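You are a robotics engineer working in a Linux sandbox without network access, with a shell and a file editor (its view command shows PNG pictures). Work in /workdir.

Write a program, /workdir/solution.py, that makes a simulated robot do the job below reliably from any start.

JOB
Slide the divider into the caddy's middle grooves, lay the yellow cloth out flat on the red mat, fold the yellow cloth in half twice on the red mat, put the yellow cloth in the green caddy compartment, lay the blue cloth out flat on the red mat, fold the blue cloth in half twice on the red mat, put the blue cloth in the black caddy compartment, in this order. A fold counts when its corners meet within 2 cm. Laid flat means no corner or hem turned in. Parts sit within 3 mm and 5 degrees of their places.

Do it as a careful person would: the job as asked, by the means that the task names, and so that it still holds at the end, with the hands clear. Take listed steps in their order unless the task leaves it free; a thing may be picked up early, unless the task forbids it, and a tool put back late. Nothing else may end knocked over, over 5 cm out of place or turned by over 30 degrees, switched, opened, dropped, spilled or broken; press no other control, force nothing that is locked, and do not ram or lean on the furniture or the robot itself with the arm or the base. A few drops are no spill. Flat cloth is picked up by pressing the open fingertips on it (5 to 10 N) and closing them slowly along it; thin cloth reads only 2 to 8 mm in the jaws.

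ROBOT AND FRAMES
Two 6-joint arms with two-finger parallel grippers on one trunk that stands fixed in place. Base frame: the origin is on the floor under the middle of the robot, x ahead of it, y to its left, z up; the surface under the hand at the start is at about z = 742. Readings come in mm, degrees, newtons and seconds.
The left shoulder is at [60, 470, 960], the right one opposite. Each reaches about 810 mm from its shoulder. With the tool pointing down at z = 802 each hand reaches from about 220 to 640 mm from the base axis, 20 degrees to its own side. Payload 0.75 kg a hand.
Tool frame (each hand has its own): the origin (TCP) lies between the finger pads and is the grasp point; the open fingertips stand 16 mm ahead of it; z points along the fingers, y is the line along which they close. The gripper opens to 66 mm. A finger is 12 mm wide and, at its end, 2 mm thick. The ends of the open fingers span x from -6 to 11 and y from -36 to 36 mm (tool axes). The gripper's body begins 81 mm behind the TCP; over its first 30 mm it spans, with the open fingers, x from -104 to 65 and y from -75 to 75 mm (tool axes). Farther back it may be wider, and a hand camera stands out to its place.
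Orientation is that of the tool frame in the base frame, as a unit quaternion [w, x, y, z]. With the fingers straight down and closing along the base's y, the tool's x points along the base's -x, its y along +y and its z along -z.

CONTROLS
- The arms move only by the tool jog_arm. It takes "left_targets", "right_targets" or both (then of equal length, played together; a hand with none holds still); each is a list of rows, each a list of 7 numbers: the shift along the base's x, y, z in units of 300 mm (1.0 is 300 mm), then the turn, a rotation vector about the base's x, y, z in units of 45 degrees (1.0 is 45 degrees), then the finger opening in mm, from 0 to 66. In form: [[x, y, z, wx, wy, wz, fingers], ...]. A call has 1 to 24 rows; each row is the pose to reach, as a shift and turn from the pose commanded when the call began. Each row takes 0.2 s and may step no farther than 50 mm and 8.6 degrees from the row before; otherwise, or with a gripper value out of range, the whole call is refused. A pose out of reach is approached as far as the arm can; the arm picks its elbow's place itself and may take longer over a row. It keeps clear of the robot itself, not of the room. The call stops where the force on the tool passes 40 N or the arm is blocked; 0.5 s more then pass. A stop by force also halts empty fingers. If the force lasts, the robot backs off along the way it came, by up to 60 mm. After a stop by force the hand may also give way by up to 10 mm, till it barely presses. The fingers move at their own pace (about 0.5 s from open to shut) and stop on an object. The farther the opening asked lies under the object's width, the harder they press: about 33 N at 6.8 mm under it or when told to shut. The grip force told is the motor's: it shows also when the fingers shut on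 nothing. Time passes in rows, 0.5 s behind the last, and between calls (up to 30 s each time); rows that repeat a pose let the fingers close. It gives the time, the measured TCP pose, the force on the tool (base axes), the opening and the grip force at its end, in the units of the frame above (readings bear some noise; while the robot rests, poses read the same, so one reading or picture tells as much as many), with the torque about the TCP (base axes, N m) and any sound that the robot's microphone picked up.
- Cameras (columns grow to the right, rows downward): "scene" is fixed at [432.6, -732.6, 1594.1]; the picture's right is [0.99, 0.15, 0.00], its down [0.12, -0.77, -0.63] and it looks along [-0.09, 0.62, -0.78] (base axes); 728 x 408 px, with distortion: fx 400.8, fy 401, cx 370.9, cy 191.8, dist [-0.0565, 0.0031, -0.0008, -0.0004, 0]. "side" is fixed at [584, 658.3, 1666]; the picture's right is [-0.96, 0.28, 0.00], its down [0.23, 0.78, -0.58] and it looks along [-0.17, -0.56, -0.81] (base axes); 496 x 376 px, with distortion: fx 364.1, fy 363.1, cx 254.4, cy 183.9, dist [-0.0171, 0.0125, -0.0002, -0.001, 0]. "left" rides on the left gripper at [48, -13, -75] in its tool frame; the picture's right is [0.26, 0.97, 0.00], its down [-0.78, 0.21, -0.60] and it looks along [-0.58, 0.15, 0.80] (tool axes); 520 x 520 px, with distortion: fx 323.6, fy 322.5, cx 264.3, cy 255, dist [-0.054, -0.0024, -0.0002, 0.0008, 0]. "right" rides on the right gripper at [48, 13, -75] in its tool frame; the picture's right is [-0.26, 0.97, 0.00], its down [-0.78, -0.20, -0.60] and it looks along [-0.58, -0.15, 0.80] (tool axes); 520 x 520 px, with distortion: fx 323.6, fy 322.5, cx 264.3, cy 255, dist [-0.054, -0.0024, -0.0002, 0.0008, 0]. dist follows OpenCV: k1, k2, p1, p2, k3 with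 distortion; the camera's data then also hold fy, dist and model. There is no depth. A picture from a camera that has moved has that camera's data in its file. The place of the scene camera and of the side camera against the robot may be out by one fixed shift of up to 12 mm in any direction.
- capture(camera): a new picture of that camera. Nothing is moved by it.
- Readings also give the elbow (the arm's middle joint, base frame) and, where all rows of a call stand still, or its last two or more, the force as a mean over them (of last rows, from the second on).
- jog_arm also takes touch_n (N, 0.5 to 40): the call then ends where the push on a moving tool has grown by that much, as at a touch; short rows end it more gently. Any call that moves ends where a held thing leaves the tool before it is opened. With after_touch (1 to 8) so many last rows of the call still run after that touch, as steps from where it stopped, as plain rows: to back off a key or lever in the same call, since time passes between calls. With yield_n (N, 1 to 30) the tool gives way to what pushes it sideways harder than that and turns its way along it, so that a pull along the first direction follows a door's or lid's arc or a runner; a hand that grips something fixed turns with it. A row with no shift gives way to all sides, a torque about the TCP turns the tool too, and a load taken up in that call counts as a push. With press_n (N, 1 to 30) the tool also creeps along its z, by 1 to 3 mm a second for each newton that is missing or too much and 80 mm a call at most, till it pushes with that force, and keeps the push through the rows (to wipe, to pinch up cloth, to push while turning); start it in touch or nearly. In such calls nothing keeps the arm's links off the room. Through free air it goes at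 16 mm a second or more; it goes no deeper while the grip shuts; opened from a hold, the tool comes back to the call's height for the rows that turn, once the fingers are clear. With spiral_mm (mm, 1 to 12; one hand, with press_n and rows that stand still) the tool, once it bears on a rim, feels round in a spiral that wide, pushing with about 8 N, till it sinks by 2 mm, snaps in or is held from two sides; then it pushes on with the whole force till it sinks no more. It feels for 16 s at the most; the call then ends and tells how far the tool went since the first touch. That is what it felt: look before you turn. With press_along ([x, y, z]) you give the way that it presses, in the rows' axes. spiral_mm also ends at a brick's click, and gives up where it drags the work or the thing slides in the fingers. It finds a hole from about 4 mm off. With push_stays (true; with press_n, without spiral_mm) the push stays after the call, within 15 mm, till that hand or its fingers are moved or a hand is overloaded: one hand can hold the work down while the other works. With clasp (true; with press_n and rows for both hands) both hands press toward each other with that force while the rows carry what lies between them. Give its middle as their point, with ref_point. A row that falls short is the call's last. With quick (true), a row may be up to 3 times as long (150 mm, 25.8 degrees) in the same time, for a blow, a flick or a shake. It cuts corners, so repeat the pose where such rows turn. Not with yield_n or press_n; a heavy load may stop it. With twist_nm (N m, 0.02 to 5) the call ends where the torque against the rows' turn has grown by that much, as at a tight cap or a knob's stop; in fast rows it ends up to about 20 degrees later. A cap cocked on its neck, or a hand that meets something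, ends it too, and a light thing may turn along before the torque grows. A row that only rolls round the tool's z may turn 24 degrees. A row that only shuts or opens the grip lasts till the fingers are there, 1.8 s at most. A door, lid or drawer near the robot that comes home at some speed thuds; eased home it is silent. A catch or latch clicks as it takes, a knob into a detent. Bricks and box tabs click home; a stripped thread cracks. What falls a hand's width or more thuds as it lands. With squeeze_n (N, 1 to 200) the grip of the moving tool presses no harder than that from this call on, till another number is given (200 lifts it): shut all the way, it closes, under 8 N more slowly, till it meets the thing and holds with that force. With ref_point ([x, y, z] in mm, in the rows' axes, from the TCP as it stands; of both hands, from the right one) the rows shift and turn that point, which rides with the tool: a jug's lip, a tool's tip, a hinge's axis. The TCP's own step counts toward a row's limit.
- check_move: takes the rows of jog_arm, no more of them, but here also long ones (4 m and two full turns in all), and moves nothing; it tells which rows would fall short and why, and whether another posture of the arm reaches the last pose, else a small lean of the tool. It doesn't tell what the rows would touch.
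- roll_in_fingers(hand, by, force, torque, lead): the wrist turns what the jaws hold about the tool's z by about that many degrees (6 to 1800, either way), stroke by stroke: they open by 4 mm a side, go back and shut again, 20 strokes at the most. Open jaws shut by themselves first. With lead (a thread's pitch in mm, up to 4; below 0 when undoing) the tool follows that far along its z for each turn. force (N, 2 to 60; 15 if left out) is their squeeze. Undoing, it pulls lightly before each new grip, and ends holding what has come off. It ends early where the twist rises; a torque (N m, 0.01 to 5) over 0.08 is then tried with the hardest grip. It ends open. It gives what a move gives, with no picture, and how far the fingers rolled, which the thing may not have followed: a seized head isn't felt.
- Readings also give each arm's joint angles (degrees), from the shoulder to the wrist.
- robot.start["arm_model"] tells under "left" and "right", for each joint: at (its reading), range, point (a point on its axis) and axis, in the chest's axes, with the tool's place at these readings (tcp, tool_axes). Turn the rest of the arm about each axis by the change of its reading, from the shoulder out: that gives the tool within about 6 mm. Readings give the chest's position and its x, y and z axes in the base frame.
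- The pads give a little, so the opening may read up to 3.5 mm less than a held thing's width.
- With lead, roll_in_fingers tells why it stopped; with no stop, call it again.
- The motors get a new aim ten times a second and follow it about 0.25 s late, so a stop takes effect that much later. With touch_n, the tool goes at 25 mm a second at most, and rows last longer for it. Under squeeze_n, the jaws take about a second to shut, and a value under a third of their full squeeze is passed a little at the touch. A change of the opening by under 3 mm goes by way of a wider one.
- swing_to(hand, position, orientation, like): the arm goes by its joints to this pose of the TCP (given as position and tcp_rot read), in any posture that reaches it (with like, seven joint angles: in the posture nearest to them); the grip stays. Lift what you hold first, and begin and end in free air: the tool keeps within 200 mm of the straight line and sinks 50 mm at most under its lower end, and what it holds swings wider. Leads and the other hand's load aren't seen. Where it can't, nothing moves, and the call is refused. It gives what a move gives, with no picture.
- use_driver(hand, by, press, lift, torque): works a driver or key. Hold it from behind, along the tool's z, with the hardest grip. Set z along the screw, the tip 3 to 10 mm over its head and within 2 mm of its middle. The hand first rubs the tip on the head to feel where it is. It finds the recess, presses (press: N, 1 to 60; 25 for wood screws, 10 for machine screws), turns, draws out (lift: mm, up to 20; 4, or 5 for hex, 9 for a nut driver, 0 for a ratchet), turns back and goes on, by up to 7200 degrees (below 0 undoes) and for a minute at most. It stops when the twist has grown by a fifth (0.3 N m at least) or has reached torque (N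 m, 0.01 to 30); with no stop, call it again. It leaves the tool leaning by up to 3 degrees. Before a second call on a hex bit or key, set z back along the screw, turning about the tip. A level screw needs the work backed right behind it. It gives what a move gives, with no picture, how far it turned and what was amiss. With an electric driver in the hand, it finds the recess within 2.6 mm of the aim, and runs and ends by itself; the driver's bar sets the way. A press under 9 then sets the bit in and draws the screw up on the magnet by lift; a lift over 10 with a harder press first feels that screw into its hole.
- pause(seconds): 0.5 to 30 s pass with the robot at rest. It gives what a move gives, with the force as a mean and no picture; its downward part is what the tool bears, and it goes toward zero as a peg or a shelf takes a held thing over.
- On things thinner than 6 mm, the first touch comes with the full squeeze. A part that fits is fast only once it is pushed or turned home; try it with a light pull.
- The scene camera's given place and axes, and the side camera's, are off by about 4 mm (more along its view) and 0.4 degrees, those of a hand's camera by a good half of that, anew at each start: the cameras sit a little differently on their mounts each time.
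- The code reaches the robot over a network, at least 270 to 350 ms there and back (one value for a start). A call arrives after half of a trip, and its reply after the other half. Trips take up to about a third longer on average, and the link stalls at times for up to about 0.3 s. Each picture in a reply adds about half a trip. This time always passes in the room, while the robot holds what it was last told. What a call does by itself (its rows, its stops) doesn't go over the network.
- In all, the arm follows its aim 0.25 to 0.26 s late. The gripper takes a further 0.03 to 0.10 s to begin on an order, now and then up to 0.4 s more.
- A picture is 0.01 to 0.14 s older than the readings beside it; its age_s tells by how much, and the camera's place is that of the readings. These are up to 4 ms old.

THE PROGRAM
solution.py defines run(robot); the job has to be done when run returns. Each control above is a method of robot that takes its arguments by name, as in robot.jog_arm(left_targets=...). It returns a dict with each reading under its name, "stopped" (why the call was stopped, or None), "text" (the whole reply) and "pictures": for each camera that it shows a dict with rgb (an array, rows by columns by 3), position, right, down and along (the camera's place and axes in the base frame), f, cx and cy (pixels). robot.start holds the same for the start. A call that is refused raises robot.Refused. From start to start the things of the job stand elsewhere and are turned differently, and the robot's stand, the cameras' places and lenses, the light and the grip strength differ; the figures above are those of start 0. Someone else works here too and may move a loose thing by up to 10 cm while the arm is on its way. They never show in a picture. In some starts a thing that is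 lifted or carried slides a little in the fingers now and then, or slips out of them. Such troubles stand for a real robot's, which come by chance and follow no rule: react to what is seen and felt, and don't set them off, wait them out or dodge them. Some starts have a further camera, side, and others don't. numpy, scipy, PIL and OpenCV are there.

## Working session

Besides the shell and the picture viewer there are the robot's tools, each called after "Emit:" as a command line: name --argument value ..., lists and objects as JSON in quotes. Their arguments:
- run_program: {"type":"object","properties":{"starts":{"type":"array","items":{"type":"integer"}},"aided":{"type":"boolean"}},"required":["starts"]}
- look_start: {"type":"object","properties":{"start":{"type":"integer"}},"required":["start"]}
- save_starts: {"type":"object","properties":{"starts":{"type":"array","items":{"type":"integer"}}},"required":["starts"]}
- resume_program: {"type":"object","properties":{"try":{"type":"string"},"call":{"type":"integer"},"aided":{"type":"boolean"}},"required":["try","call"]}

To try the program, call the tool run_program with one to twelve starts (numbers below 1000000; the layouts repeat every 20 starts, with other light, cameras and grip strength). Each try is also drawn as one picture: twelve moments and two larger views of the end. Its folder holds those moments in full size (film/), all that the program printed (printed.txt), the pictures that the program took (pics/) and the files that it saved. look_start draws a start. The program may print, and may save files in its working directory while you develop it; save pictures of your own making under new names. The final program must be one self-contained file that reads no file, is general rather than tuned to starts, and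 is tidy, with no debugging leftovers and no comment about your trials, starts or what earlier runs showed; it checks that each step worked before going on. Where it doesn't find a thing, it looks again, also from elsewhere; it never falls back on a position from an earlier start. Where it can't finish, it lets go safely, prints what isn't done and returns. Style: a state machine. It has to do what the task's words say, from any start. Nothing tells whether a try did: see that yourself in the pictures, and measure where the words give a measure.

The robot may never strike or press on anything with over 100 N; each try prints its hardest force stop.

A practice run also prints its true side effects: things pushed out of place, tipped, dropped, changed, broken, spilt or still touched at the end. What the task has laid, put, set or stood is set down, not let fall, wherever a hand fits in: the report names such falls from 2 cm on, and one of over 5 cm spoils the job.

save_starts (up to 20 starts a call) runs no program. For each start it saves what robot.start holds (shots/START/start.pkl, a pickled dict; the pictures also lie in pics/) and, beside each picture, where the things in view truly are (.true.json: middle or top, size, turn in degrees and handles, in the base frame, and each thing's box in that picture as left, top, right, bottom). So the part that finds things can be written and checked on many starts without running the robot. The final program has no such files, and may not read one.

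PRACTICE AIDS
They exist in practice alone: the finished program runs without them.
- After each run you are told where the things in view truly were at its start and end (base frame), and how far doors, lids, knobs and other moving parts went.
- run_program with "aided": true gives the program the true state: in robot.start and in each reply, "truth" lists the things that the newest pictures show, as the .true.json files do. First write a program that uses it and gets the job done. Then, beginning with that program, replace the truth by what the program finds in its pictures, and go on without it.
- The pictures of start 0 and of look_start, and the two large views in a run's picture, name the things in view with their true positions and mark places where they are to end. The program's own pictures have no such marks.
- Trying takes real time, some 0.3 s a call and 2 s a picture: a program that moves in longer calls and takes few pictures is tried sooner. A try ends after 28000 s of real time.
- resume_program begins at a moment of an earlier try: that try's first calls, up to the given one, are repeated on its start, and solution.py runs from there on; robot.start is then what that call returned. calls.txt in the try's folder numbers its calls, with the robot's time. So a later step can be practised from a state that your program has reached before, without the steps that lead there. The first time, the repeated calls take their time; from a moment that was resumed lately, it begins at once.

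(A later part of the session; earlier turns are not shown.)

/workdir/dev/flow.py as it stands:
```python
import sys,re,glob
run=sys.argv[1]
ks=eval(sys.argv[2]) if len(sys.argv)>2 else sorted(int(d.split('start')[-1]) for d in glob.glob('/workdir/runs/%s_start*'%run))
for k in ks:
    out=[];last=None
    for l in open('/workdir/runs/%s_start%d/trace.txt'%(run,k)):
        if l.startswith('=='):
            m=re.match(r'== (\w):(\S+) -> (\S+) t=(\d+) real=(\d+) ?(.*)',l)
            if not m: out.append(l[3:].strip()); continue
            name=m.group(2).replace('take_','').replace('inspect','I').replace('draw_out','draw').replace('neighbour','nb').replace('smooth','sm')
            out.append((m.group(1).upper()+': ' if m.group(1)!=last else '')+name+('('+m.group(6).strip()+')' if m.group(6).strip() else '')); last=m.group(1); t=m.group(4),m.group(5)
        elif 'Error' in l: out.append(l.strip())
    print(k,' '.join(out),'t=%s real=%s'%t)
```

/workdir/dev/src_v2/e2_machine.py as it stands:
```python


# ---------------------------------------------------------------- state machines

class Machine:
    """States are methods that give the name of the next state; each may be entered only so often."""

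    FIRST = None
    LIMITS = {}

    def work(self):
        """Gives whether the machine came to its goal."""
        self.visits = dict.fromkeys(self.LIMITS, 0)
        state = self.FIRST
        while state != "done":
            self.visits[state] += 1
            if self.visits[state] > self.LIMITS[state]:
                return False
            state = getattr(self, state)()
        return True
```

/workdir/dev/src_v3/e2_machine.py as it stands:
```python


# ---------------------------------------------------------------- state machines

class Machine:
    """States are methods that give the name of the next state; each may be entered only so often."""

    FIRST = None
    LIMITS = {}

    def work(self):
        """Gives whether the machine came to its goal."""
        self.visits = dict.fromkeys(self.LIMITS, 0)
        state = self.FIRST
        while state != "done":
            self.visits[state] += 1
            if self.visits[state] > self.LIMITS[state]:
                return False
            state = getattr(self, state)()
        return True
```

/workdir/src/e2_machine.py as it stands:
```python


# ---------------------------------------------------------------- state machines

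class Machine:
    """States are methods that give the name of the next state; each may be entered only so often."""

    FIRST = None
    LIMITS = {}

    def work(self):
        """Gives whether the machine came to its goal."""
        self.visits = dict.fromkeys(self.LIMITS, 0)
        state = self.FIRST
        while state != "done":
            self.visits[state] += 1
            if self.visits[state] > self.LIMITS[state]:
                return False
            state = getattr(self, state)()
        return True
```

```bash
cd /workdir/dev; python3 flow.py 029 | sed 's/np.float64//g; s/np.int64//g; s/D: find_mat1 find1 grasp1 carry1 //; s/I1([^)]*) any1(([^)]*))//' | cut -c1-1400; rm -f ../pics/o.png; cat t15.py
```

```text
182 insert1 check1 check1 Y:  draw1 tail1((1.3, -0.1, 304)) nb1 I2(74k [293 254 289 257] m12 r9) sm1 I3(76k [257 257 325 281] m30 r36) unroll1 I4(88k [298 298 298 297] m9 r6@1) comb1((1, [4.0, 9.0, 5.0, 3.0])) I5(88k [301 300 297 295] m13 r9@1) turn_out1((1, [4.0, 13.0, 5.0, 3.0])) I6(88k [301 299 297 296] m5 r3@2) fold_once1((8, 5, 10)) check_once1(43.9k [138 295 143 303] b[2 7 3 4] [[140.0, 142.0], [150.0, 149.0]]) bare_hem1 hem1([(3.0), (0.0), (480), 1.5]) fold_twice1 I7(39k [150 257 146 287] m11 r9) any2(([150.0, -74.0], 0.7)) CLOCK draw2 t=414 real=1084
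205 D: find_mat1 find1 find2 grasp1 carry1 insert1 check1 check1 Y:  draw1 tail1((1.1, -0.2, 300)) nb1 I2(76k [295 264 289 261] m9 r8) sm1 I3(78k [294 268 298 264] m5 r4) unroll1 I4(88k [298 296 296 298] m5 r3@0) pull1 I5(89k [299 299 297 299] m4 r2@0) fold_once1((4, 8, 10)) check_once1(44.9k [143 298 145 301] b[3 6 3 2] [[143.0, 145.0], [146.0, 150.0]]) bare_hem1 hem1([(-0.0), (0.0), (480), 1.4]) fold_twice1 I6(40k [147 269 149 265] m11 r13) any2(([-96.0, 65.0], 1.0)) CLOCK draw2 t=414 real=1110
210 insert1 check1 check1 B:  draw1 tail1((2.6, -0.4, 335)) nb1 I2(74k [291 252 287 268] m9 r6) sm1 I3(76k [298 257 293 260] m12 r8) unroll1 I4(87k [296 299 297 295] m10 r7@2) comb1((2, [5.0, 3.0, 10.0, 1.0])) I5(87k [297 298 297 293] m6 r4@0) fold_once1((0, 5, 20)) check_once1(43.5k [133 296 143 301] b[2 9 4 5] [[140.0, 135.0], [149.0, 138.0]]) bare_hem1 hem1([(4.0), (0.0), (480), 1.5]) fold_twice1 check_twice1(22.9k [149 146 137 147] b[5 4 4 5]) stow1 check_stowed1(22.6k [191  69 200  81] b[54  7 25 18]) check_stowed1 t=492 real=1281
211 insert1 check1 check1 B:  draw1 tail1((3.6, 0.0, 340)) nb1 I2(70k [297 229 279 263] m12 r11) sm1 I3(79k [297 271 292 271] m12 r20) unroll1 I4(87k [299 296 294 296] m11 r7@2) comb1((2, [3.0, 5.0, 11.0, 1.0])) I5(88k [299 296 297 296] m6 r4@1) fold_once1((4, 8, 20)) check_once1(42.4k [137 293 142 303] b[ 2  6  2 52] [[143.0, 154.0], [149.0, 132.0]]) bare_hem1 hem1([(2.9), (0.0), (480), 1.6]) fold_twice1 I6(39k [158 275 133 263] m19 r29) any2(([100.0, -123.0], 1.1)) CLOCK draw2 t=411 real=1055
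212 D: find_mat1 find1 find2 find3 find4 grasp1 carry1 insert1 check1 check1 B:  draw1 tail1((2.0, -0.4, 337)) nb1 I2(73k [291 252 290 256] m7 r6) sm1 I3(77k [288 274 298 258] m12 r8) unroll1 I4(87k [294 295 298 296] m10 r8@2) comb1((2, [9.0, 1.0, 10.0, 6.0])) I5(87k [296 296 297 294] m10 r9@0) pull1 I6(87k [292 298 296 296] m11 r7@2) turn_out1((2, [4.0, 1.0, 11.0, 5.0])) I7(87k [296 298 297 294] m14 r10@2) comb2((2, [5.0, 1.0, 14.0, 5.0])) I8(87k [297 299 297 293] m12 r8@2) turn_out2((2, [5.0, 1.0, 12.0, 5.0])) I9(87k [297 297 298 291] m15 r11@2) fold_once1((8, 5, 20)) check_once1(43.4k [128 294 146 301] b[ 2 13  4  4] [[129.0, 131.0], [142.0, 147.0]]) bare_hem1 hem1([(5.4), (0.0), (480), 1.4]) fold_twice1 CLOCK I10 t=502 real=1192
213 insert1 check1 check1 B:  draw1 tail1((4.2, 0.1, 337)) nb1 I2(18k [112 161 122 140] m12 r15) any2(([27.0, -99.0], 1.3)) draw2 tail2(None) draw3 tail3((1.1, -0.2, 177)) tail4((1.1, -0.2, 177)) tail5((1.1, -0.2, 177)) draw4 tail6((2.7, 0.2, 154)) draw5 tail7((1.0, -0.1, 192)) CLOCK draw6 t=418 real=1370
214 D: find_mat1 find1 find2 grasp1 carry1 insert1 check1 check1 B:  draw1 tail1((2.6, -0.4, 334)) nb1 I2(76k [295 253 289 272] m4 r13) sm1 I3(78k [298 275 293 259] m13 r9) unroll1 I4(87k [298 299 295 292] m10 r8@2) pull1 I5(88k [297 297 297 297] m12 r8@2) comb1((2, [3.0, 0.0, 12.0, 1.0])) I6(88k [298 297 297 297] m6 r4@2) fold_once1((4, 5, 10)) check_once1(43.9k [137 294 148 300] b[5 7 5 2] [[142.0, 146.0], [151.0, 148.0]]) bare_hem1 hem1([(4.0), (0.0), (480), 1.8]) fold_twice1 I7(37k [138 254 141 294] m6 r14) any2(([-100.0, 93.0], 0.8)) draw2 CLOCK tail2 t=428 real=1128
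215 insert1 reseat1 carry2 insert2 check1 check1 B:  draw1 tail1((4.4, 0.0, 331)) nb1 I2(69k [268 232 302 259] m12 r22) sm1 I3(77k [275 261 306 270] m19 r13) unroll1 I4(88k [297 296 298 297] m7 r6@2) pull1 I5(87k [298 296 296 296] m9 r6@2) comb1((2, [3.0, 1.0, 9.0, 1.0])) I6(88k [298 297 296 295] m5 r3@2) fold_once1((8, 8, 10)) check_once1(43.5k [132 299 144 302] b[2 9 2 2] [[141.0, 146.0], [149.0, 147.0]]) bare_hem1 hem1([(3.0), (0.0), (480), 1.6]) fold_twice1 check_twice1(22.9k [170 139 127 122] b[18  3 11  9]) check_twice1 t=498 real=1284
216 insert1 check1 check1 Y:  draw1 tail1((0.9, -0.1, 304)) nb1 I2(73k [292 250 292 257] m9 r7) sm1 I3(79k [298 264 294 276] m15 r11) unroll1 I4(88k [299 297 296 298] m5 r4@2) fold_once1((0, 5, 10)) check_once1(44.4k [134 295 143 300] b[ 3 11  3  3] [[141.0, 142.0], [145.0, 133.0]]) bare_hem1 hem1([(2.0), (0.0), (480), 1.8]) fold_twice1 I5(39k [146 259 147 289] m10 r8) any2(([140.0, -63.0], 0.9)) draw2 tail2((1.2, -0.2, 350)) CLOCK nb2 t=440 real=1174
219 insert1 check1 check1 Y:  draw1 tail1((2.1, 0.2, 272)) draw2 tail2((1.0, -0.1, 336)) nb1 I2(74k [298 254 291 254] m6 r4) sm1 I3(81k [302 281 293 261] m13 r17) unroll1 I4(88k [297 296 298 298] m6 r4@0) fold_once1((0, 8, 20)) check_once1(44.0k [138 291 143 302] b[3 7 3 3] [[135.0, 69.0], [151.0, 147.0]]) bare_hem1 hem1([(2.0), (0.0), (480), 2.0]) fold_twice1 check_twice1(23.0k [143 147 138 148] b[4 6 5 6]) stow1 check_stowed1(23.2k [147 146 145 146] b[10  9  3  3]) check_stowed1 t=460 real=1301
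220 insert1 reseat1 carry2 insert2 check1 check1 Y:  draw1 tail1((2.2, -0.2, 309)) draw2 tail2((0.9, -0.1, 334)) nb1 I2(74k [296 255 290 255] m6 r5) sm1 I3(79k [297 271 295 264] m6 r22) unroll1 I4(88k [297 298 298 298] m5 r4@0) fold_once1((4, 5, 20)) check_once1(43.7k [138 294 140 302] b[4 6 2 4] [[137.0, 55.0], [152.0, 146.0]]) bare_hem1 hem1([(4.0), (0.0), (480), 1.3]) fold_twice1 check_twice1(22.9k [152 146 134 143] b[5 6 5 7]) stow1 check_stowed1(22.5k [148 143 146 145] b[10  4  3  2]) check_stowed1 t=501 real=1293
221 insert1 check1 check1 Y:  draw1 tail1((1.0, -0.2, 304)) nb1 I2(74k [298 250 288 260] m10 r7) sm1 I3(80k [298 270 297 269] m6 r4) unroll1 I4(88k [299 296 299 298] m5 r3@0) pull1 I5(89k [300 299 298 297] m3 r2@3) fold_once1((8, 8, 20)) check_once1(44.7k [141 294 146 301] b[3 5 3 3] [[139.0, 144.0], [154.0, 150.0]]) bare_hem1 hem1([(1.0), (0.0), (480), 1.4]) fold_twice1 I6(39k [146 259 143 297] m10 r12) any2(([167.0, -71.0], 0.9)) draw2 tail2((1.0, -0.1, 364)) CLOCK nb2 t=447 real=1280
import sys; sys.path.insert(0,'/workdir/dev')
from lib import *
# close-ups of the packet's free corner, with a 20 mm scale
ims=[]
for k in eval(sys.argv[2]):
    run='/workdir/runs/%s_start%d'%(sys.argv[1],k); C=caps(run)
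    tags=sorted({r['tag'].split()[0] for c,p,r in C if 'check_twice' in r['tag'] and 'closeup' in r['tag']})
    for t in tags:
        col='yellow' if t[0]=='y' else 'blue'
        top=[(c,p,r) for c,p,r in C if r['tag'].startswith(t+' ') and 'closeup' not in r['tag']]
        ch=Chart(mat_of(run),col,[any_view(*e) for e in top]); tip=Folded(ch).tips[1]
        for c,p,r in C:
            if r['tag'].startswith(t+' ') and c=='right':
                v=view_of(p); g=np.stack(np.meshgrid(np.arange(60,-25,-0.2),np.arange(60,-25,-0.2),indexing='ij'),-1)+tip
                px=v.project(np.c_[g.reshape(-1,2),np.full(g.size//2,747)]).astype(np.float32).reshape(*g.shape[:2],2)
                im=cv2.remap(p['rgb'][:,:,::-1].copy(),px,None,cv2.INTER_CUBIC); im=(255*(im/255.)**0.7).astype(np.uint8)
                cv2.line(im,(10,410),(110,410),(255,255,255),2); cv2.putText(im,'%d %s'%(k,t),(5,20),0,0.6,(0,255,0),2); ims.append(im)
grid(ims,int(sys.argv[3]),'/workdir/pics/o.png',int(sys.argv[4]))
```

```bash
cd /workdir; ls; ls dev; wc -l dev/src/*; ls runs | tail -30
```

```text
__pycache__
dev
pics
runs
shots
solution.py
src
start0
an1.py
an2.py
an3.py
an4.py
an5.py
an6.py
an7.py
base0.py
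build.sh
cal.pkl
charts.py
charts2.py
cloth1.py
cloth2.py
common.py
corner_zoom.py
dv1.py
dv2.py
dv3.py
dv4.py
dv5.py
e1.py
e10.py
e11.py
e12.py
e13.py
e14.py
e15.py
e16.py
e17.py
e18.py
e19.py
e2.py
e20.py
e21.py
e22.py
e23.py
e3.py
e4.py
e5.py
e6.py
e7.py
e8.py
e9.py
ears.py
fake.py
fake_states.py
finger_left.npy
finger_right.npy
flat.py
flow.py
fm.py
fold1.py
fr1.py
hook.py
lib.py
nb.py
pin1.py
pin2.py
show.py
src_v1
src_v2
src_v3
src_v4
src_v5
src_v6
src_v7
src_v8
t1.py
t10.py
t11.py
t12.py
t13.py
t14.py
t15.py
t16.py
t17.py
t18.py
t2.py
t3.py
t4.py
t5.py
t6.py
t7.py
t8.py
t9.py
tails.py
tools.py
watch.py
zoom.py
027_start192
027_start193
027_start194
027_start195
027_start196
027_start197
028_start182
028_start198
028_start199
028_start200
028_start201
028_start202
028_start203
028_start204
028_start205
028_start207
028_start208
028_start209
029_start182
029_start205
029_start210
029_start211
029_start212
029_start213
029_start214
029_start215
029_start216
029_start219
029_start220
029_start221wc: 'dev/src/*': No such file or directory
```

```bash
cd /workdir/dev; cat src/f_cloth_job.py
```

```text
cat: src/f_cloth_job.py: No such file or directory
```

```bash
cd /workdir/dev; cat src/e1_handling.py src/e2_machine.py
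```

```text
cat: src/e1_handling.py: No such file or directory
cat: src/e2_machine.py: No such file or directory
```

```bash
cd /workdir; wc -l src/*; cat src/f_cloth_job.py
```

```text
   83 src/a_geometry.py
  231 src/b_view.py
  337 src/c_arm.py
  165 src/d1_cloth_sight.py
  135 src/d2_wood_sight.py
  202 src/e1_handling.py
   20 src/e2_machine.py
  191 src/e3_divider_job.py
  559 src/f_cloth_job.py
   59 src/g_job.py
 1982 total


# ---------------------------------------------------------------- the work on one cloth

PINCH_TRIES = ((0.3, 7), (1.3, 10), (-1.0, 10))


def lookout(rig, mat, hand, x=10, y=205, z=1025, yaw=127):
    """A pose high on the hand's own side of the mat, its camera looking inward."""
    side = SIDE[hand]
    return rig.arms[hand].leaning(at(mat.world([x, y * side]), z), mat.yaw - yaw * side, grip=OPEN)


class ClothJob(Machine):
    FIRST = "inspect"
    LIMITS = dict(inspect=70, search=5, fetch=5, take_any=16, draw_out=30, take_tail=44, take_neighbour=24, smooth=18,
                  unroll=18, pull=18, comb=24, turn_out=18, fold_once=8, check_once=8, bare_hem=14, take_hem=16, fold_twice=8,
                  check_twice=12, peel=8, stow=6, check_stowed=4)
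    PACKET = np.array([392.0, -25.0])

    def __init__(self, rig, mat, caddy, colour, side):
        self.rig, self.mat, self.caddy, self.colour, self.side = rig, mat, caddy, colour, side
        self.views, self.chart = [], None
        self.missed = []
        self.holder, self.last, self.smoothed, self.slid, self.bared = None, None, 0, 0, 0
        self.cornered, self.drawn, self.crease = False, 0, None
        self.tended = np.zeros(4, int)
        self.lies = {}
        self.lane = mat.origin[1] / 2

    @property
    def compartment(self):
        return self.caddy.world([self.side * Caddy.COMPARTMENT, 0])

    # -- looking

    def see(self, poses, fixed=False):
        for hand in poses:
            self.rig.untangle(hand)
        self.rig.move(poses)
        self.views = [self.rig.look(hand, self.mat) for hand in poses]
        self.views += [self.rig.look(camera) for camera in self.rig.fixed if fixed]
        self.chart = Chart(self.mat, self.colour, self.views)
        return self.chart.area > 3000

    def see_mat(self):
        return self.see({hand: lookout(self.rig, self.mat, hand) for hand in HANDS})

    def see_packet(self):
        place = Frame(self.PACKET, self.mat.yaw)
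        return self.see({hand: lookout(self.rig, place, hand, 0, 150, 930, 90) for hand in HANDS})

    def is_on_mat(self):
        return (np.abs(self.mat.local(self.chart.outline()[0])) < MAT_HALF + 3).all()

    def is_spread(self):
        """Whether the cloth lies flat on the mat, the tips of its corners apart."""
        quad = Quad(self.chart)
        return (self.is_on_mat() and quad.free > 0.85 and quad.sides.min() > CLOTH - 8
                and self.chart.area > 0.975 * CLOTH ** 2 and quad.missing.max() < 20 and quad.wavy < 8)

    def best_corner(self, hand, cost, reach=38):
        def total(corner):
            return corner.doubt + cost(corner) + 1.5 * sum(length(corner.tip - tip) < 25 for tip in self.missed)

        corners = [corner for corner in self.chart.corners(reach)
                   if corner_pinch(self.rig, hand, corner, corner.inward, OPEN, 0) is not None]
        return min(corners, key=total, default=None)

    def near_corners(self):
        """The two ends of the hem nearest to the robot, if the cloth lies mostly open."""
        if self.chart.area < 0.56 * CLOTH ** 2:
            return None
        corners = self.chart.corners()
        ends = {hand: min(corners, key=lambda corner: length(corner.tip - spot) + 4 * corner.doubt)
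                for hand, spot in zip(HANDS, Quad(self.chart).corners)}
        return ends if 200 < length(ends["left"].tip - ends["right"].tip) < CLOTH + 35 else None

    # -- taking hold

    def take(self, corners, closings, opening, turn_by, depth):
        """Pinch corners, aiming again from just above them. Gives whether all are held."""
        rig, hands = self.rig, list(corners)

        def aim(hand, attempt):
            corner = corners[hand]
            closing = closings[hand] if attempt < 2 else left_of(closings[hand]) + closings[hand]
            pose = corner_pinch(rig, hand, corner, closing, opening, turn_by, depth + 5 * attempt)
            if pose and length(pose.lean) > 8:
                return corner_pinch(rig, hand, corner, closing, opening, turn_by, depth + 5 * attempt + 4) or pose
            return pose

        def spaced(poses):
            return apart(rig, poses) if len(poses) > 1 else poses

        for attempt, (tilt, press) in enumerate(PINCH_TRIES):
            aims = {hand: aim(hand, attempt) for hand in corners}
            if None in aims.values() or rig.move({hand: viewing(pose) for hand, pose in spaced(aims).items()}):
                break
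            closer = Chart(self.mat, self.colour, self.views + [rig.look(hand, self.mat) for hand in corners])
            if closer.area < 3000:
                break
            for hand, corner in corners.items():
                again = min(closer.corners(corner.reach), default=corner,
                            key=lambda other: length(other.tip - corner.tip) + 4 * other.doubt)
                corners[hand] = again if length(again.tip - corner.tip) < (40 if attempt else 25) else corner
            if any(np.linalg.norm(closer.outline()[0] - corner.tip, axis=1).min() > 15 for corner in corners.values()):
                break
            aims = spaced({hand: aim(hand, attempt) or pose for hand, pose in aims.items()})
            self.lies.update({hand: heading(corner.inward) - aims[hand].yaw for hand, corner in corners.items()})
            if pinch(rig, {hand: tilted(pose, toward(rig.arms[hand].radial(pose.tip)), tilt)
                           for hand, pose in aims.items()}, press=press):
                self.missed = []
                return True
            corners = {hand: corner for hand, corner in corners.items() if not rig.holds(hand)}
            unpinch(rig, dict.fromkeys(corners, np.zeros(2)), opening)
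        self.missed += [corner.tip for corner in corners.values()]
        let_go(rig, [hand for hand in hands if rig.holds(hand)], opening)
        return False

    def take_along_hem(self, hand, corner, opening, turn_by, depth):
        longer = max(corner.runs, key=lambda end: length(end - corner.tip))
        return self.take({hand: corner}, {hand: unit(longer - corner.tip)}, opening, turn_by, depth)

    def start_again(self):
        let_go(self.rig, [hand for hand in HANDS if self.rig.arms[hand].grip == 0], OPEN, MAT_Z + 18)
        return "inspect"

    def held_gap(self):
        return length(self.rig.pose("left").tip - self.rig.pose("right").tip)

    # -- states

    def inspect(self):
        if not (self.see_mat() and self.is_on_mat()):
            self.views += [self.rig.look(camera) for camera in self.rig.fixed]
            rough = Chart(self.mat, self.colour, self.views)
            x, y = self.mat.local(rough.middle) if rough.area > 3000 else (30, 320)
            self.chart = rough
            if y > 150:
                self.see({"left": lookout(self.rig, self.mat, "left", x - 20, y + 60, 1025, 90)}, fixed=True)
            if self.chart.area < 3000:
                return "search"
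        last, self.last, share = self.last, None, self.chart.area / CLOTH ** 2
        if self.is_spread():
            worst = self.worst_corner()
            return "fold_once" if worst is None else ("comb", "turn_out")[self.tended[worst] % 2]
        if last == "smooth" and share > 0.7:
            return "unroll"
        if last in ("unroll", "corner") and share > 0.88:
            return "pull"
        if last == "pull" and share > 0.93 and self.slid < 2:
            return "unroll"
        return "smooth" if self.smoothed < 4 and self.near_corners() else "take_any"

    def search(self):
        """Look for the cloth farther off, on both sides."""
        rig = self.rig
        x, y = 90 * toward(135 * self.visits["search"]) + [0, 340]
        if self.see({"left": lookout(rig, self.mat, "left", x, y, 1060, 70)}, fixed=True):
            return "fetch"
        caddy, self.views = see_caddy(rig, self.mat, self.caddy, self.visits["search"] - 1)
        self.caddy = caddy or self.caddy
        self.chart = Chart(self.caddy, self.colour, self.views, Caddy.FLOOR + 3)
        return "fetch" if self.chart.area > 3000 else "inspect"

    def fetch(self):
        """Pinch the cloth wherever there is room for the fingers, and bring it to the middle of the mat."""
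        rig, chart = self.rig, self.chart
        spots = chart.mat.world(np.argwhere(chart.mask) + chart.LOW)
        local = np.abs(self.caddy.local(spots))
        room = np.minimum(np.abs((Caddy.HALF - local).min(axis=1)), np.where(local[:, 1] < 140, local[:, 0], 99))
        depth = ndimage.distance_transform_edt(chart.mask)[chart.mask]
        spot = spots[np.argmax(np.minimum(depth, 45) - 3 * np.maximum(45 - room, 0) - spots[:, 0] / 50)]
        hand = "left" if self.mat.local(spot)[1] > 0 else "right"
        pose = pinch_at(rig, hand, spot, toward(rig.arms[hand].radial(spot) + 90), PINCH + 8, z=Caddy.FLOOR + 4)
        if pose and not rig.move({hand: pose.but(by=120 * UP)}) and pinch(rig, {hand: pose}, press=9):
            far, near = self.mat.world([20, -SIDE[hand] * 20]), self.mat.world([-60, SIDE[hand] * 70])
            rig.move({hand: [Pose(at(xy, z), pose.yaw, grip=0) for xy, z in
                             ((spot, 1080), (far, 1080), (far, 950), (near, 790))]}, step=36)
        return self.start_again()

    def take_any(self):
        """Take the corner that looks most like a true one, lying flat."""
        self.holder = "left" if self.mat.local(self.chart.middle)[1] > 30 else "right"

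        points = self.chart.outline()[0]

        def cost(corner):
            """A point with the whole diagonal behind it is a true corner, whatever its shape."""
            sure = np.linalg.norm(points - corner.tip, axis=1).max() > 1.2 * CLOTH
            hem = min(max(length(end - corner.tip) for end in corner.runs), 100)
            return length(corner.tip - self.mat.origin) / 200 - hem / 100 - sure * (0.8 * corner.doubt + 1)

        corner = self.best_corner(self.holder, cost, 17)
        if corner is None:
            return "fetch"
        self.smoothed, self.drawn, self.cornered = 0, 0, False
        self.note = (self.mat.local(corner.tip).round().tolist(), round(corner.doubt, 1))
        turn_by = wrap(heading(np.subtract(*self.trail())) - heading(corner.inward))
        face_down = 180 * (abs(turn_by) > 163)
        if not self.take_along_hem(self.holder, corner, PINCH, wrap(turn_by + face_down), 12):
            return "inspect"
        self.lies[self.holder] += face_down
        return "draw_out"

    def trail(self):
        """Where the holding hand begins and ends when it draws the cloth out."""
        side, y = SIDE[self.holder], 0.6 * self.mat.origin[1]
        return np.array([265, y - side * 170]), np.array([620, y + side * 130])

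    def draw_out(self):
        """Let the cloth hang from one hand and draw it over the mat, so that a corner trails behind."""
        rig, hand, (start, end) = self.rig, self.holder, self.trail()
        now, radial = rig.pose(hand), rig.arms[hand].radial((start + end) / 2)
        yaw = heading(start - end) - self.lies[hand] + (0, 30, -30)[self.drawn % 3]
        yaw = radial + np.clip(wrap(yaw - radial), -140, 140)
        hang = 400 if self.cornered or self.drawn % 2 == 0 else 300
        here = now.tip[:2]
        way = [Pose(at(here, 980), now.yaw, grip=0), Pose(at((here + start) / 2, 1215), yaw, grip=0),
               Pose(at(start, 1215), yaw, grip=0)]
        fall = [Pose(at(start + share * (end - start), MAT_Z + height), yaw, grip=0)
                for share, height in ((0.1, hang + 18), (0.75, 0.6 * hang), (1, 108))]
        self.drawn += 1
        ways = {hand: way, OTHER[hand]: rig.way_aside(OTHER[hand])[1:] if rig.pose(OTHER[hand]).tip[2] > 880 else
                rig.way_aside(OTHER[hand])}
        if rig.move(ways):
            return self.start_again()
        if self.visits["draw_out"] > 1:
            shake(rig, hand)
        rig.pause(3.5)
        return self.start_again() if rig.move({hand: fall}, step=32) or not rig.holds(hand) else "take_tail"

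    def tail(self):
        """The point of the cloth that lies farthest from the holding hand, and the way to it."""
        points, anchor = self.chart.outline()[0], self.rig.pose(self.holder).tip[:2]
        end = points[np.linalg.norm(points - anchor, axis=1).argmax()]
        return end, end - anchor

    def take_tail(self):
        """Take the trailing corner if it lies flat. Held by two opposite corners, the cloth is laid as a triangle."""
        rig, hand, anchor = self.rig, OTHER[self.holder], self.rig.pose(self.holder).tip[:2]
        spot = np.array([0.62, 0.38]) @ self.trail()

        def cost(corner):
            return (length(self.tail()[1]) - length(corner.tip - anchor)) / 15

        for distance in (350, 300):
            if not self.see({hand: rig.arms[hand].aiming(at(spot, MAT_Z), -SIDE[hand] * 130, 8, distance)}, fixed=True):
                return self.start_again()
            spot = self.tail()[0]
            if self.views[0].inside(self.views[0].project(at(spot, MAT_Z)), 45).all():
                break
        corner, farthest = self.best_corner(hand, cost), length(self.tail()[1])
        self.note = corner and (round(corner.doubt, 1), round(cost(corner), 1), round(farthest))
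        bearable = 4.5 if farthest > 328 else 0.7 + 0.6 * self.drawn
        if corner is None or corner.doubt + cost(corner) > bearable or len(self.missed) > 1:
            self.missed = []
            return "draw_out" if self.drawn < 4 else self.start_again()
        nearer = min(corner.edges, key=lambda edge: edge[0])
        if not self.take({hand: corner}, {hand: nearer}, PINCH, -SIDE[hand] * 100, 14):
            return "take_tail"
        opposite = farthest > (270 if self.cornered else 290)
        if opposite and not lay(rig, np.array([282, self.mat.origin[1] + 20]), 90, self.held_gap() + 10, 205, 320):
            return self.start_again()
        let_go(rig, [self.holder], OPEN, MAT_Z + (4 if opposite else 20))
        self.holder, self.cornered, self.drawn = hand, True, 0
        return "take_neighbour" if opposite else "draw_out"

    def take_neighbour(self):
        """Take the trailing tip, which is a corner next to the held one, and lay the cloth open."""
        hand, anchor = OTHER[self.holder], self.rig.pose(self.holder).tip[:2]
        if not self.see({hand: lookout(self.rig, self.mat, hand, 30, 130, 1010, 110)}, fixed=True):
            return self.start_again()

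        def outer_hem(corner):
            return max(corner.runs, key=lambda end: unit(end - corner.tip) @ unit(corner.tip - anchor)) - corner.tip

        def cost(corner):
            fits = corner.tip[0] - anchor[0] > 150 and 200 < length(corner.tip - anchor) < CLOTH + 10
            return (length(outer_hem(corner)) < 90) * 0.7 + (not fits) * 9 - (corner.tip[0] - anchor[0] - 200) / 100

        corner = self.best_corner(hand, cost)
        if corner is None or corner.doubt + cost(corner) > 5 or len(self.missed) > 2:
            self.missed = []
            return "draw_out"
        turn_by = wrap(90 - heading(SIDE[hand] * (corner.tip - anchor)))
        if not (self.take({hand: corner}, {hand: unit(outer_hem(corner))}, PINCH, turn_by, 14)
                if length(outer_hem(corner)) >= 90 else self.take_along_hem(hand, corner, PINCH, turn_by, 14)):
            return "take_neighbour"
        return self.lay_open()

    def lay_open(self):
        span = np.clip(self.held_gap(), CLOTH - 2 * PINCH + 20, CLOTH - 24)
        lay(self.rig, np.array([598, self.lane]), 90, span, 255, -345)
        self.smoothed = 0
        return self.start_again()

    def smooth(self):
        """Lift the cloth by its near hem and draw it flat."""
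        corners = self.near_corners()
        hem = corners["left"].tip - corners["right"].tip
        self.smoothed += 1
        if not self.take(corners, dict.fromkeys(HANDS, left_of(unit(hem))), PINCH, wrap(90 - heading(hem)), 10):
            return "inspect"
        if not lay(self.rig, np.array([284, self.lane]), 90, self.held_gap() + 6, 240, 330):
            return self.start_again()
        let_go(self.rig, HANDS, PINCH + 12)
        self.last, self.slid, self.tended = "smooth", 0, np.zeros(4, int)
        return "inspect"

    def shortfall(self):
        """By how much the cloth is shorter than it should be from its near hem to its far one."""
        quad = Quad(self.chart)
        lines = np.linspace(quad.corners[0], quad.corners[1], 31)[1:-1]
        steps = np.arange(-40, 360)[:, None] * unit(quad.middles[2] - quad.middles[0])
        return CLOTH - min(self.chart.covers(start + steps).sum() for start in lines[1:-1])

    def slide_by_side(self, side, distance):
        """Slide the cloth by two of its corners, outward over the side between them, squaring it up on the way."""
        shape = Folded(self.chart)
        outward, tips = -shape.inwards[side], shape.tips[[side, side + 1]]
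        along, ahead = left_of(outward), tips[:, 0] * np.sign(outward[0])
        astray = self.lane - (tips + distance * outward)[:, 1].mean()
        aside = np.clip(astray - np.clip(astray, -12, 12), -0.4 * distance, 0.4 * distance)
        poses, shifts = {}, {}
        for hand in HANDS:
            k = np.argmax(SIDE[hand] * tips[:, 1])
            inside = along * (1 - 2 * k)
            shifts[hand] = (distance + np.clip(ahead.max() - ahead[k] - 15, 0, 45)) * outward - 8 * inside + [0, aside]
            poses[hand] = wiping(self.rig, hand, tips[k] + 22 * inside - 15 * outward, shifts[hand])
        sweep(self.rig, poses, shifts)

    def unroll(self):
        """Slide the cloth away from its tucked hem, which clings to the mat and rolls out."""
        room = 640 - self.chart.outline()[0][:, 0].max()
        self.slide_by_side(2, max(min(2 * self.shortfall() + 10, room), 20))
        self.last, self.slid = "unroll", self.slid + 1
        return "inspect"

    def pull(self):
        """Slide the cloth back, which draws the last wrinkles out."""
        reaches = self.chart.outline()[0][:, 0]
        wanted = max(2 * self.shortfall() + 10, reaches.max() - self.mat.origin[0] - MAT_HALF[0] + 30)
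        self.slide_by_side(0, max(min(wanted, reaches.min() - 265), 20))
        self.last = "pull"
        return "inspect"

    def worst_corner(self):
        """The number of the spread cloth's corner that most needs turning out, or None."""
        excess = Quad(self.chart).missing - np.select([self.tended == 0, self.tended < 4], [6.5, 8.5], 99)
        return int(excess.argmax()) if excess.max() > 0 else None

    def tend_corner(self):
        """The hand for the worst corner, the place where its tip belongs, the way inward, and how much is missing."""
        quad, worst = Quad(self.chart), self.worst_corner()
        self.last = "corner"
        self.tended[worst] += 1
        self.note = worst, quad.missing.round().tolist()
        corner = quad.corners[worst]
        return "right" if worst in (1, 2) else "left", corner, unit(self.chart.middle - corner), quad.missing[worst]

    def comb(self):
        """Lay down a corner that curls up: skim outward over it, and press on its tip."""
        rig, (hand, corner, inward, _) = self.rig, self.tend_corner()
        pose = pinch_at(rig, hand, corner + 5 * inward, inward, 3.0)
        if pose and touch_down(rig, {hand: pose}, {hand: 3 * inward}, (30, 15, 6, 0)):
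            rig.jog({hand: [rig.read(hand)] * 12}, press_n=8, press_along=DOWN)
        lift_off(rig, [hand])
        return "inspect"

    def turn_out(self):
        """Free a corner that is folded under or over: roll it inward, then draw its tip back out."""
        rig, (hand, corner, inward, missing) = self.rig, self.tend_corner()
        pose = wiping(rig, hand, corner + (missing + 6) * inward, 28 * inward)
        sweep(rig, {hand: pose}, {hand: 28 * inward})
        if pose and self.see({hand: viewing(pose).but(grip=OPEN)}):
            points = self.chart.outline()[0]
            front = points[points @ inward < (points @ inward).min() + 3]
            spot = front.mean(axis=0) + max(np.ptp(front @ left_of(inward)) / 2 - 8, 4) * inward
            shift = corner - 12 * inward - spot
            sweep(rig, {hand: wiping(rig, hand, spot, shift)}, {hand: shift}, rest=8)
        return "inspect"

    def look_closer(self, poses):
        """Look from just above some pinches. Gives whether the cloth still lies as before."""
        rig = self.rig
        if rig.move({hand: [pose.but(by=at((0, SIDE[hand] * max(0, 130 - SIDE[hand] * pose.tip[1]) * (len(poses) - 1)), 150)),
                            pose.but(by=100 * UP)] for hand, pose in poses.items()}):
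            return False
        views = [rig.look(hand, self.mat) for hand in poses]
        stayed = not Chart(self.mat, self.colour, views).has_left(self.chart)
        self.views += views
        self.chart = Chart(self.mat, self.colour, self.views)
        return stayed and self.chart.area > 3000

    def pinch_surely(self, poses, nudge=(0, 0)):
        """Pinch, and pinch again a little farther on with a hand that has missed. Gives whether all hold."""
        rig = self.rig
        for attempt, (tilt, press) in enumerate(PINCH_TRIES):
            pinch(rig, {hand: tilted(pose.but(by=attempt * at(nudge, 0)), toward(rig.arms[hand].radial(pose.tip)), tilt)
                        for hand, pose in poses.items()}, press=press)
            poses = {hand: pose for hand, pose in poses.items() if not (rig.holds(hand) and rig.opening(hand) < 7)}
            if not poses:
                return True
            unpinch(rig, dict.fromkeys(poses, np.zeros(2)), PINCH)
        return False

    def fold_once(self):
        """Lift the cloth by the ends of its middle line, and lay the hanging halves down together."""
        rig = self.rig

        def aim():
            _, right, _, left = Quad(self.chart).middles
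            inward = unit(left - right)
            poses = {hand: line_pinch(rig, hand, end + 1.5 * left_of(inward) - 12 * SIDE[hand] * inward, -SIDE[hand] * inward)
                     for hand, end in zip(HANDS, (left, right))}
            return None if None in poses.values() else poses

        poses = aim()
        if poses is None:
            self.last = "unroll"
            return "pull"
        if not (self.look_closer(poses) and self.pinch_surely(aim() or poses)
                and lay(rig, np.array([430, 80]), 0, self.held_gap() + 18, 124, 185, 20)):
            return self.start_again()
        let_go(rig, HANDS, 22, MAT_Z + 11, (0, 14))
        self.bared = 0
        return "check_once"

    def check_once(self):
        if not self.see_mat():
            return "inspect"
        shape = Folded(self.chart)
        self.note = [Folded(Chart(self.mat, self.colour, [view])).sides[::2].round().tolist() for view in self.views]
        if shape.sides[::2].max() > 200 or shape.sides[1::2].min() < 250:
            return "inspect"
        return "bare_hem" if shape.sides[::2].max() < 165 and shape.sides[1::2].min() > 280 else "peel"

    def hem(self):
        """The middle of the halved cloth's open side, and the way from there to the middle of its crease."""
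        _, hem, _, crease = Folded(self.chart).middles
        return hem, unit(crease - hem)

    def bare_hem(self):
        """Slide the middle of the upper hem back a little, so that the lower one can be pinched."""
        hem, inward = self.hem()
        self.crease = Folded(self.chart).middles[3] + V['shift'] * left_of(inward)
        pose = line_pinch(self.rig, "right", hem + V['shift'] * left_of(inward) + (22 + 8 * self.bared) * inward, inward)
        sweep(self.rig, {"right": pose and pose.but(grip=V['open'])}, {"right": (18 if self.bared else V['bare']) * inward})
        self.bared += 1
        return "take_hem"

    def take_hem(self):
        """Pinch the lower hem and lift it a little, to see that no cloth stays on the mat under it."""
        rig, before = self.rig, self.hem()[0]

        def aim():
            hem, inward = self.hem()
            return line_pinch(rig, "right", hem + V['inset'] * inward + V['shift'] * left_of(inward), inward)

        pose = aim()
        if pose is None or not self.look_closer({"right": pose}):
            return "check_once"
        pose, (hem, inward) = aim() or pose, self.hem()
        self.note = [round((hem - before) @ inward, 1)]
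        if (hem - before) @ inward > 9 and self.bared < 3:
            return "bare_hem"
        if self.pinch_surely({"right": pose}, 2 * inward):
            now = rig.pose("right")
            for _ in range(2):
                rig.move({"right": now.but(lean=29 * inward).with_tip_at(at(now.tip[:2] + V['push'] * inward, MAT_Z + 36))}, step=15)
            under = hem + np.moveaxis(np.mgrid[6:30, -10:10], 0, -1) @ [inward, left_of(inward)]
            seen = rig.look("right").colours_at(np.dstack([under, np.full(under.shape[:2], MAT_Z)]))
            left = ((seen.bright > 12) & ~seen.is_shaded_mat()).sum() / max((seen.bright > 12).sum(), 1)
            self.note += round(left, 2), (seen.bright > 12).sum(), rig.opening("right")
            if rig.holds("right") and left < 0.25:
                return "fold_twice"
            rig.move({"right": now}, step=15)
            unpinch(rig, {"right": np.zeros(2)}, PINCH)
        return "check_once" if self.bared < 3 else "peel"

    def fold_twice(self):
        """Lift the halved cloth by its crease too, and lay it down as before."""
        rig, held = self.rig, self.rig.pose("right")
        inward = unit(held.tip[:2] - self.crease)

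        def aim():
            points = self.chart.outline()[0]
            edge = points[np.linalg.norm(points - self.crease, axis=1).argmin()]
            spot = self.crease + ((edge - self.crease) @ inward + V['crease']) * inward
            pose = line_pinch(rig, "left", spot, inward, camera_inside=True)
            return pose and {"left": apart(rig, {"left": pose, "right": held}, ["left"])["left"]}

        poses = aim()
        if poses is None or rig.move({"left": [poses["left"].but(by=at(-away * inward, height))
                                               for away, height in ((120, 140), (44, 100))]}):
            return self.start_again()
        self.chart = Chart(self.mat, self.colour, [rig.look("left", self.mat)])
        if not (self.chart.area > 3000 and self.pinch_surely(aim() or poses, 3 * inward)
                and lay(rig, self.PACKET + [74, 0], 90, self.held_gap() + V['span'], 124, -V['travel'], 10, 1)):
            return self.start_again()
        let_go(rig, HANDS, 22, MAT_Z + 12, (14, 0))
        return "check_twice"

    def check_twice(self):
        if not self.see_packet():
            return "inspect"
        return "stow" if Folded(self.chart).sides.max() < 164 and self.chart.area < 24000 else "peel"

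    def peel(self):
        """Take a badly folded cloth by its top corner, to open it again."""
        if not self.see_mat():
            return "inspect"
        spot = Folded(self.chart).tips[1]
        corner = self.best_corner("right", lambda corner: length(corner.tip - spot) / 15)
        if corner is None or not self.take({"right": corner}, {"right": toward(0)}, PINCH, 0, 22):
            return "inspect"
        self.holder, self.cornered, self.drawn, self.smoothed = "right", True, 0, 0
        return "draw_out"

    def stow(self):
        """Lift the packet by the middle of its last crease, and lay it into the compartment."""
        rig, shape = self.rig, Folded(self.chart)
        rig.park("left")
        self.caddy = see_caddy(rig, self.mat, self.caddy)[0] or self.caddy
        edge, inward, way = shape.middles[2], shape.inwards[2], toward(-90 + wrap(self.caddy.yaw, 180))
        turn_by = wrap(heading(way) - heading(-inward))
        pose = edge_pinch(rig, "right", edge, inward, 36, 7, turn_by)
        if pose is None or rig.move({"right": viewing(pose)}):
            return "inspect"
        if Chart(self.mat, self.colour, [rig.look("right", self.mat)]).has_left(self.chart):
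            return "check_twice"
        if not pinch(rig, {"right": pose}, {"right": inward * (pose.grip / 2 + 4)}):
            let_go(rig, ["right"], PINCH)
            return "check_twice"
        now = rig.pose("right")

        def station(along, height, tilt=0):
            tip = at(self.compartment + along * way, Caddy.FLOOR + height)
            return Pose(tip, now.yaw + turn_by, -tilt * way, 0).with_tip_at(tip)

        rig.move({"right": [now.but(by=at(inward * 25, 90), lean=(0, 0)), now.but(by=at(inward * 50, 190), lean=(0, 0)),
                            station(-120, 190)]}, step=34, rest=2)
        if rig.holds("right"):
            rig.move({"right": [station(-120, 145), station(-65, 122), station(0, 60, 10), station(40, 24, 20),
                                station(56, 14, 20)]}, step=22)
        let_go(rig, ["right"], 26, Caddy.FLOOR + 12 if rig.holds("right") else np.inf, 8 * way)
        return "check_stowed"

    def check_stowed(self):
        rig = self.rig
        rig.move({"right": rig.pose("right").but(by=60 * UP, grip=OPEN)})
        rig.move({"right": rig.arms["right"].aiming(at(self.compartment - [0, 25], Caddy.FLOOR), 90, -2, 380)})
        self.views = [rig.look("right")]
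        self.chart = Chart(self.caddy, self.colour, self.views, Caddy.FLOOR + 4)
        if self.chart.area < 3000:
            return "inspect"
        return "done" if Folded(self.chart).sides.max() < 175 and self.chart.area > 17000 else "fetch"
```

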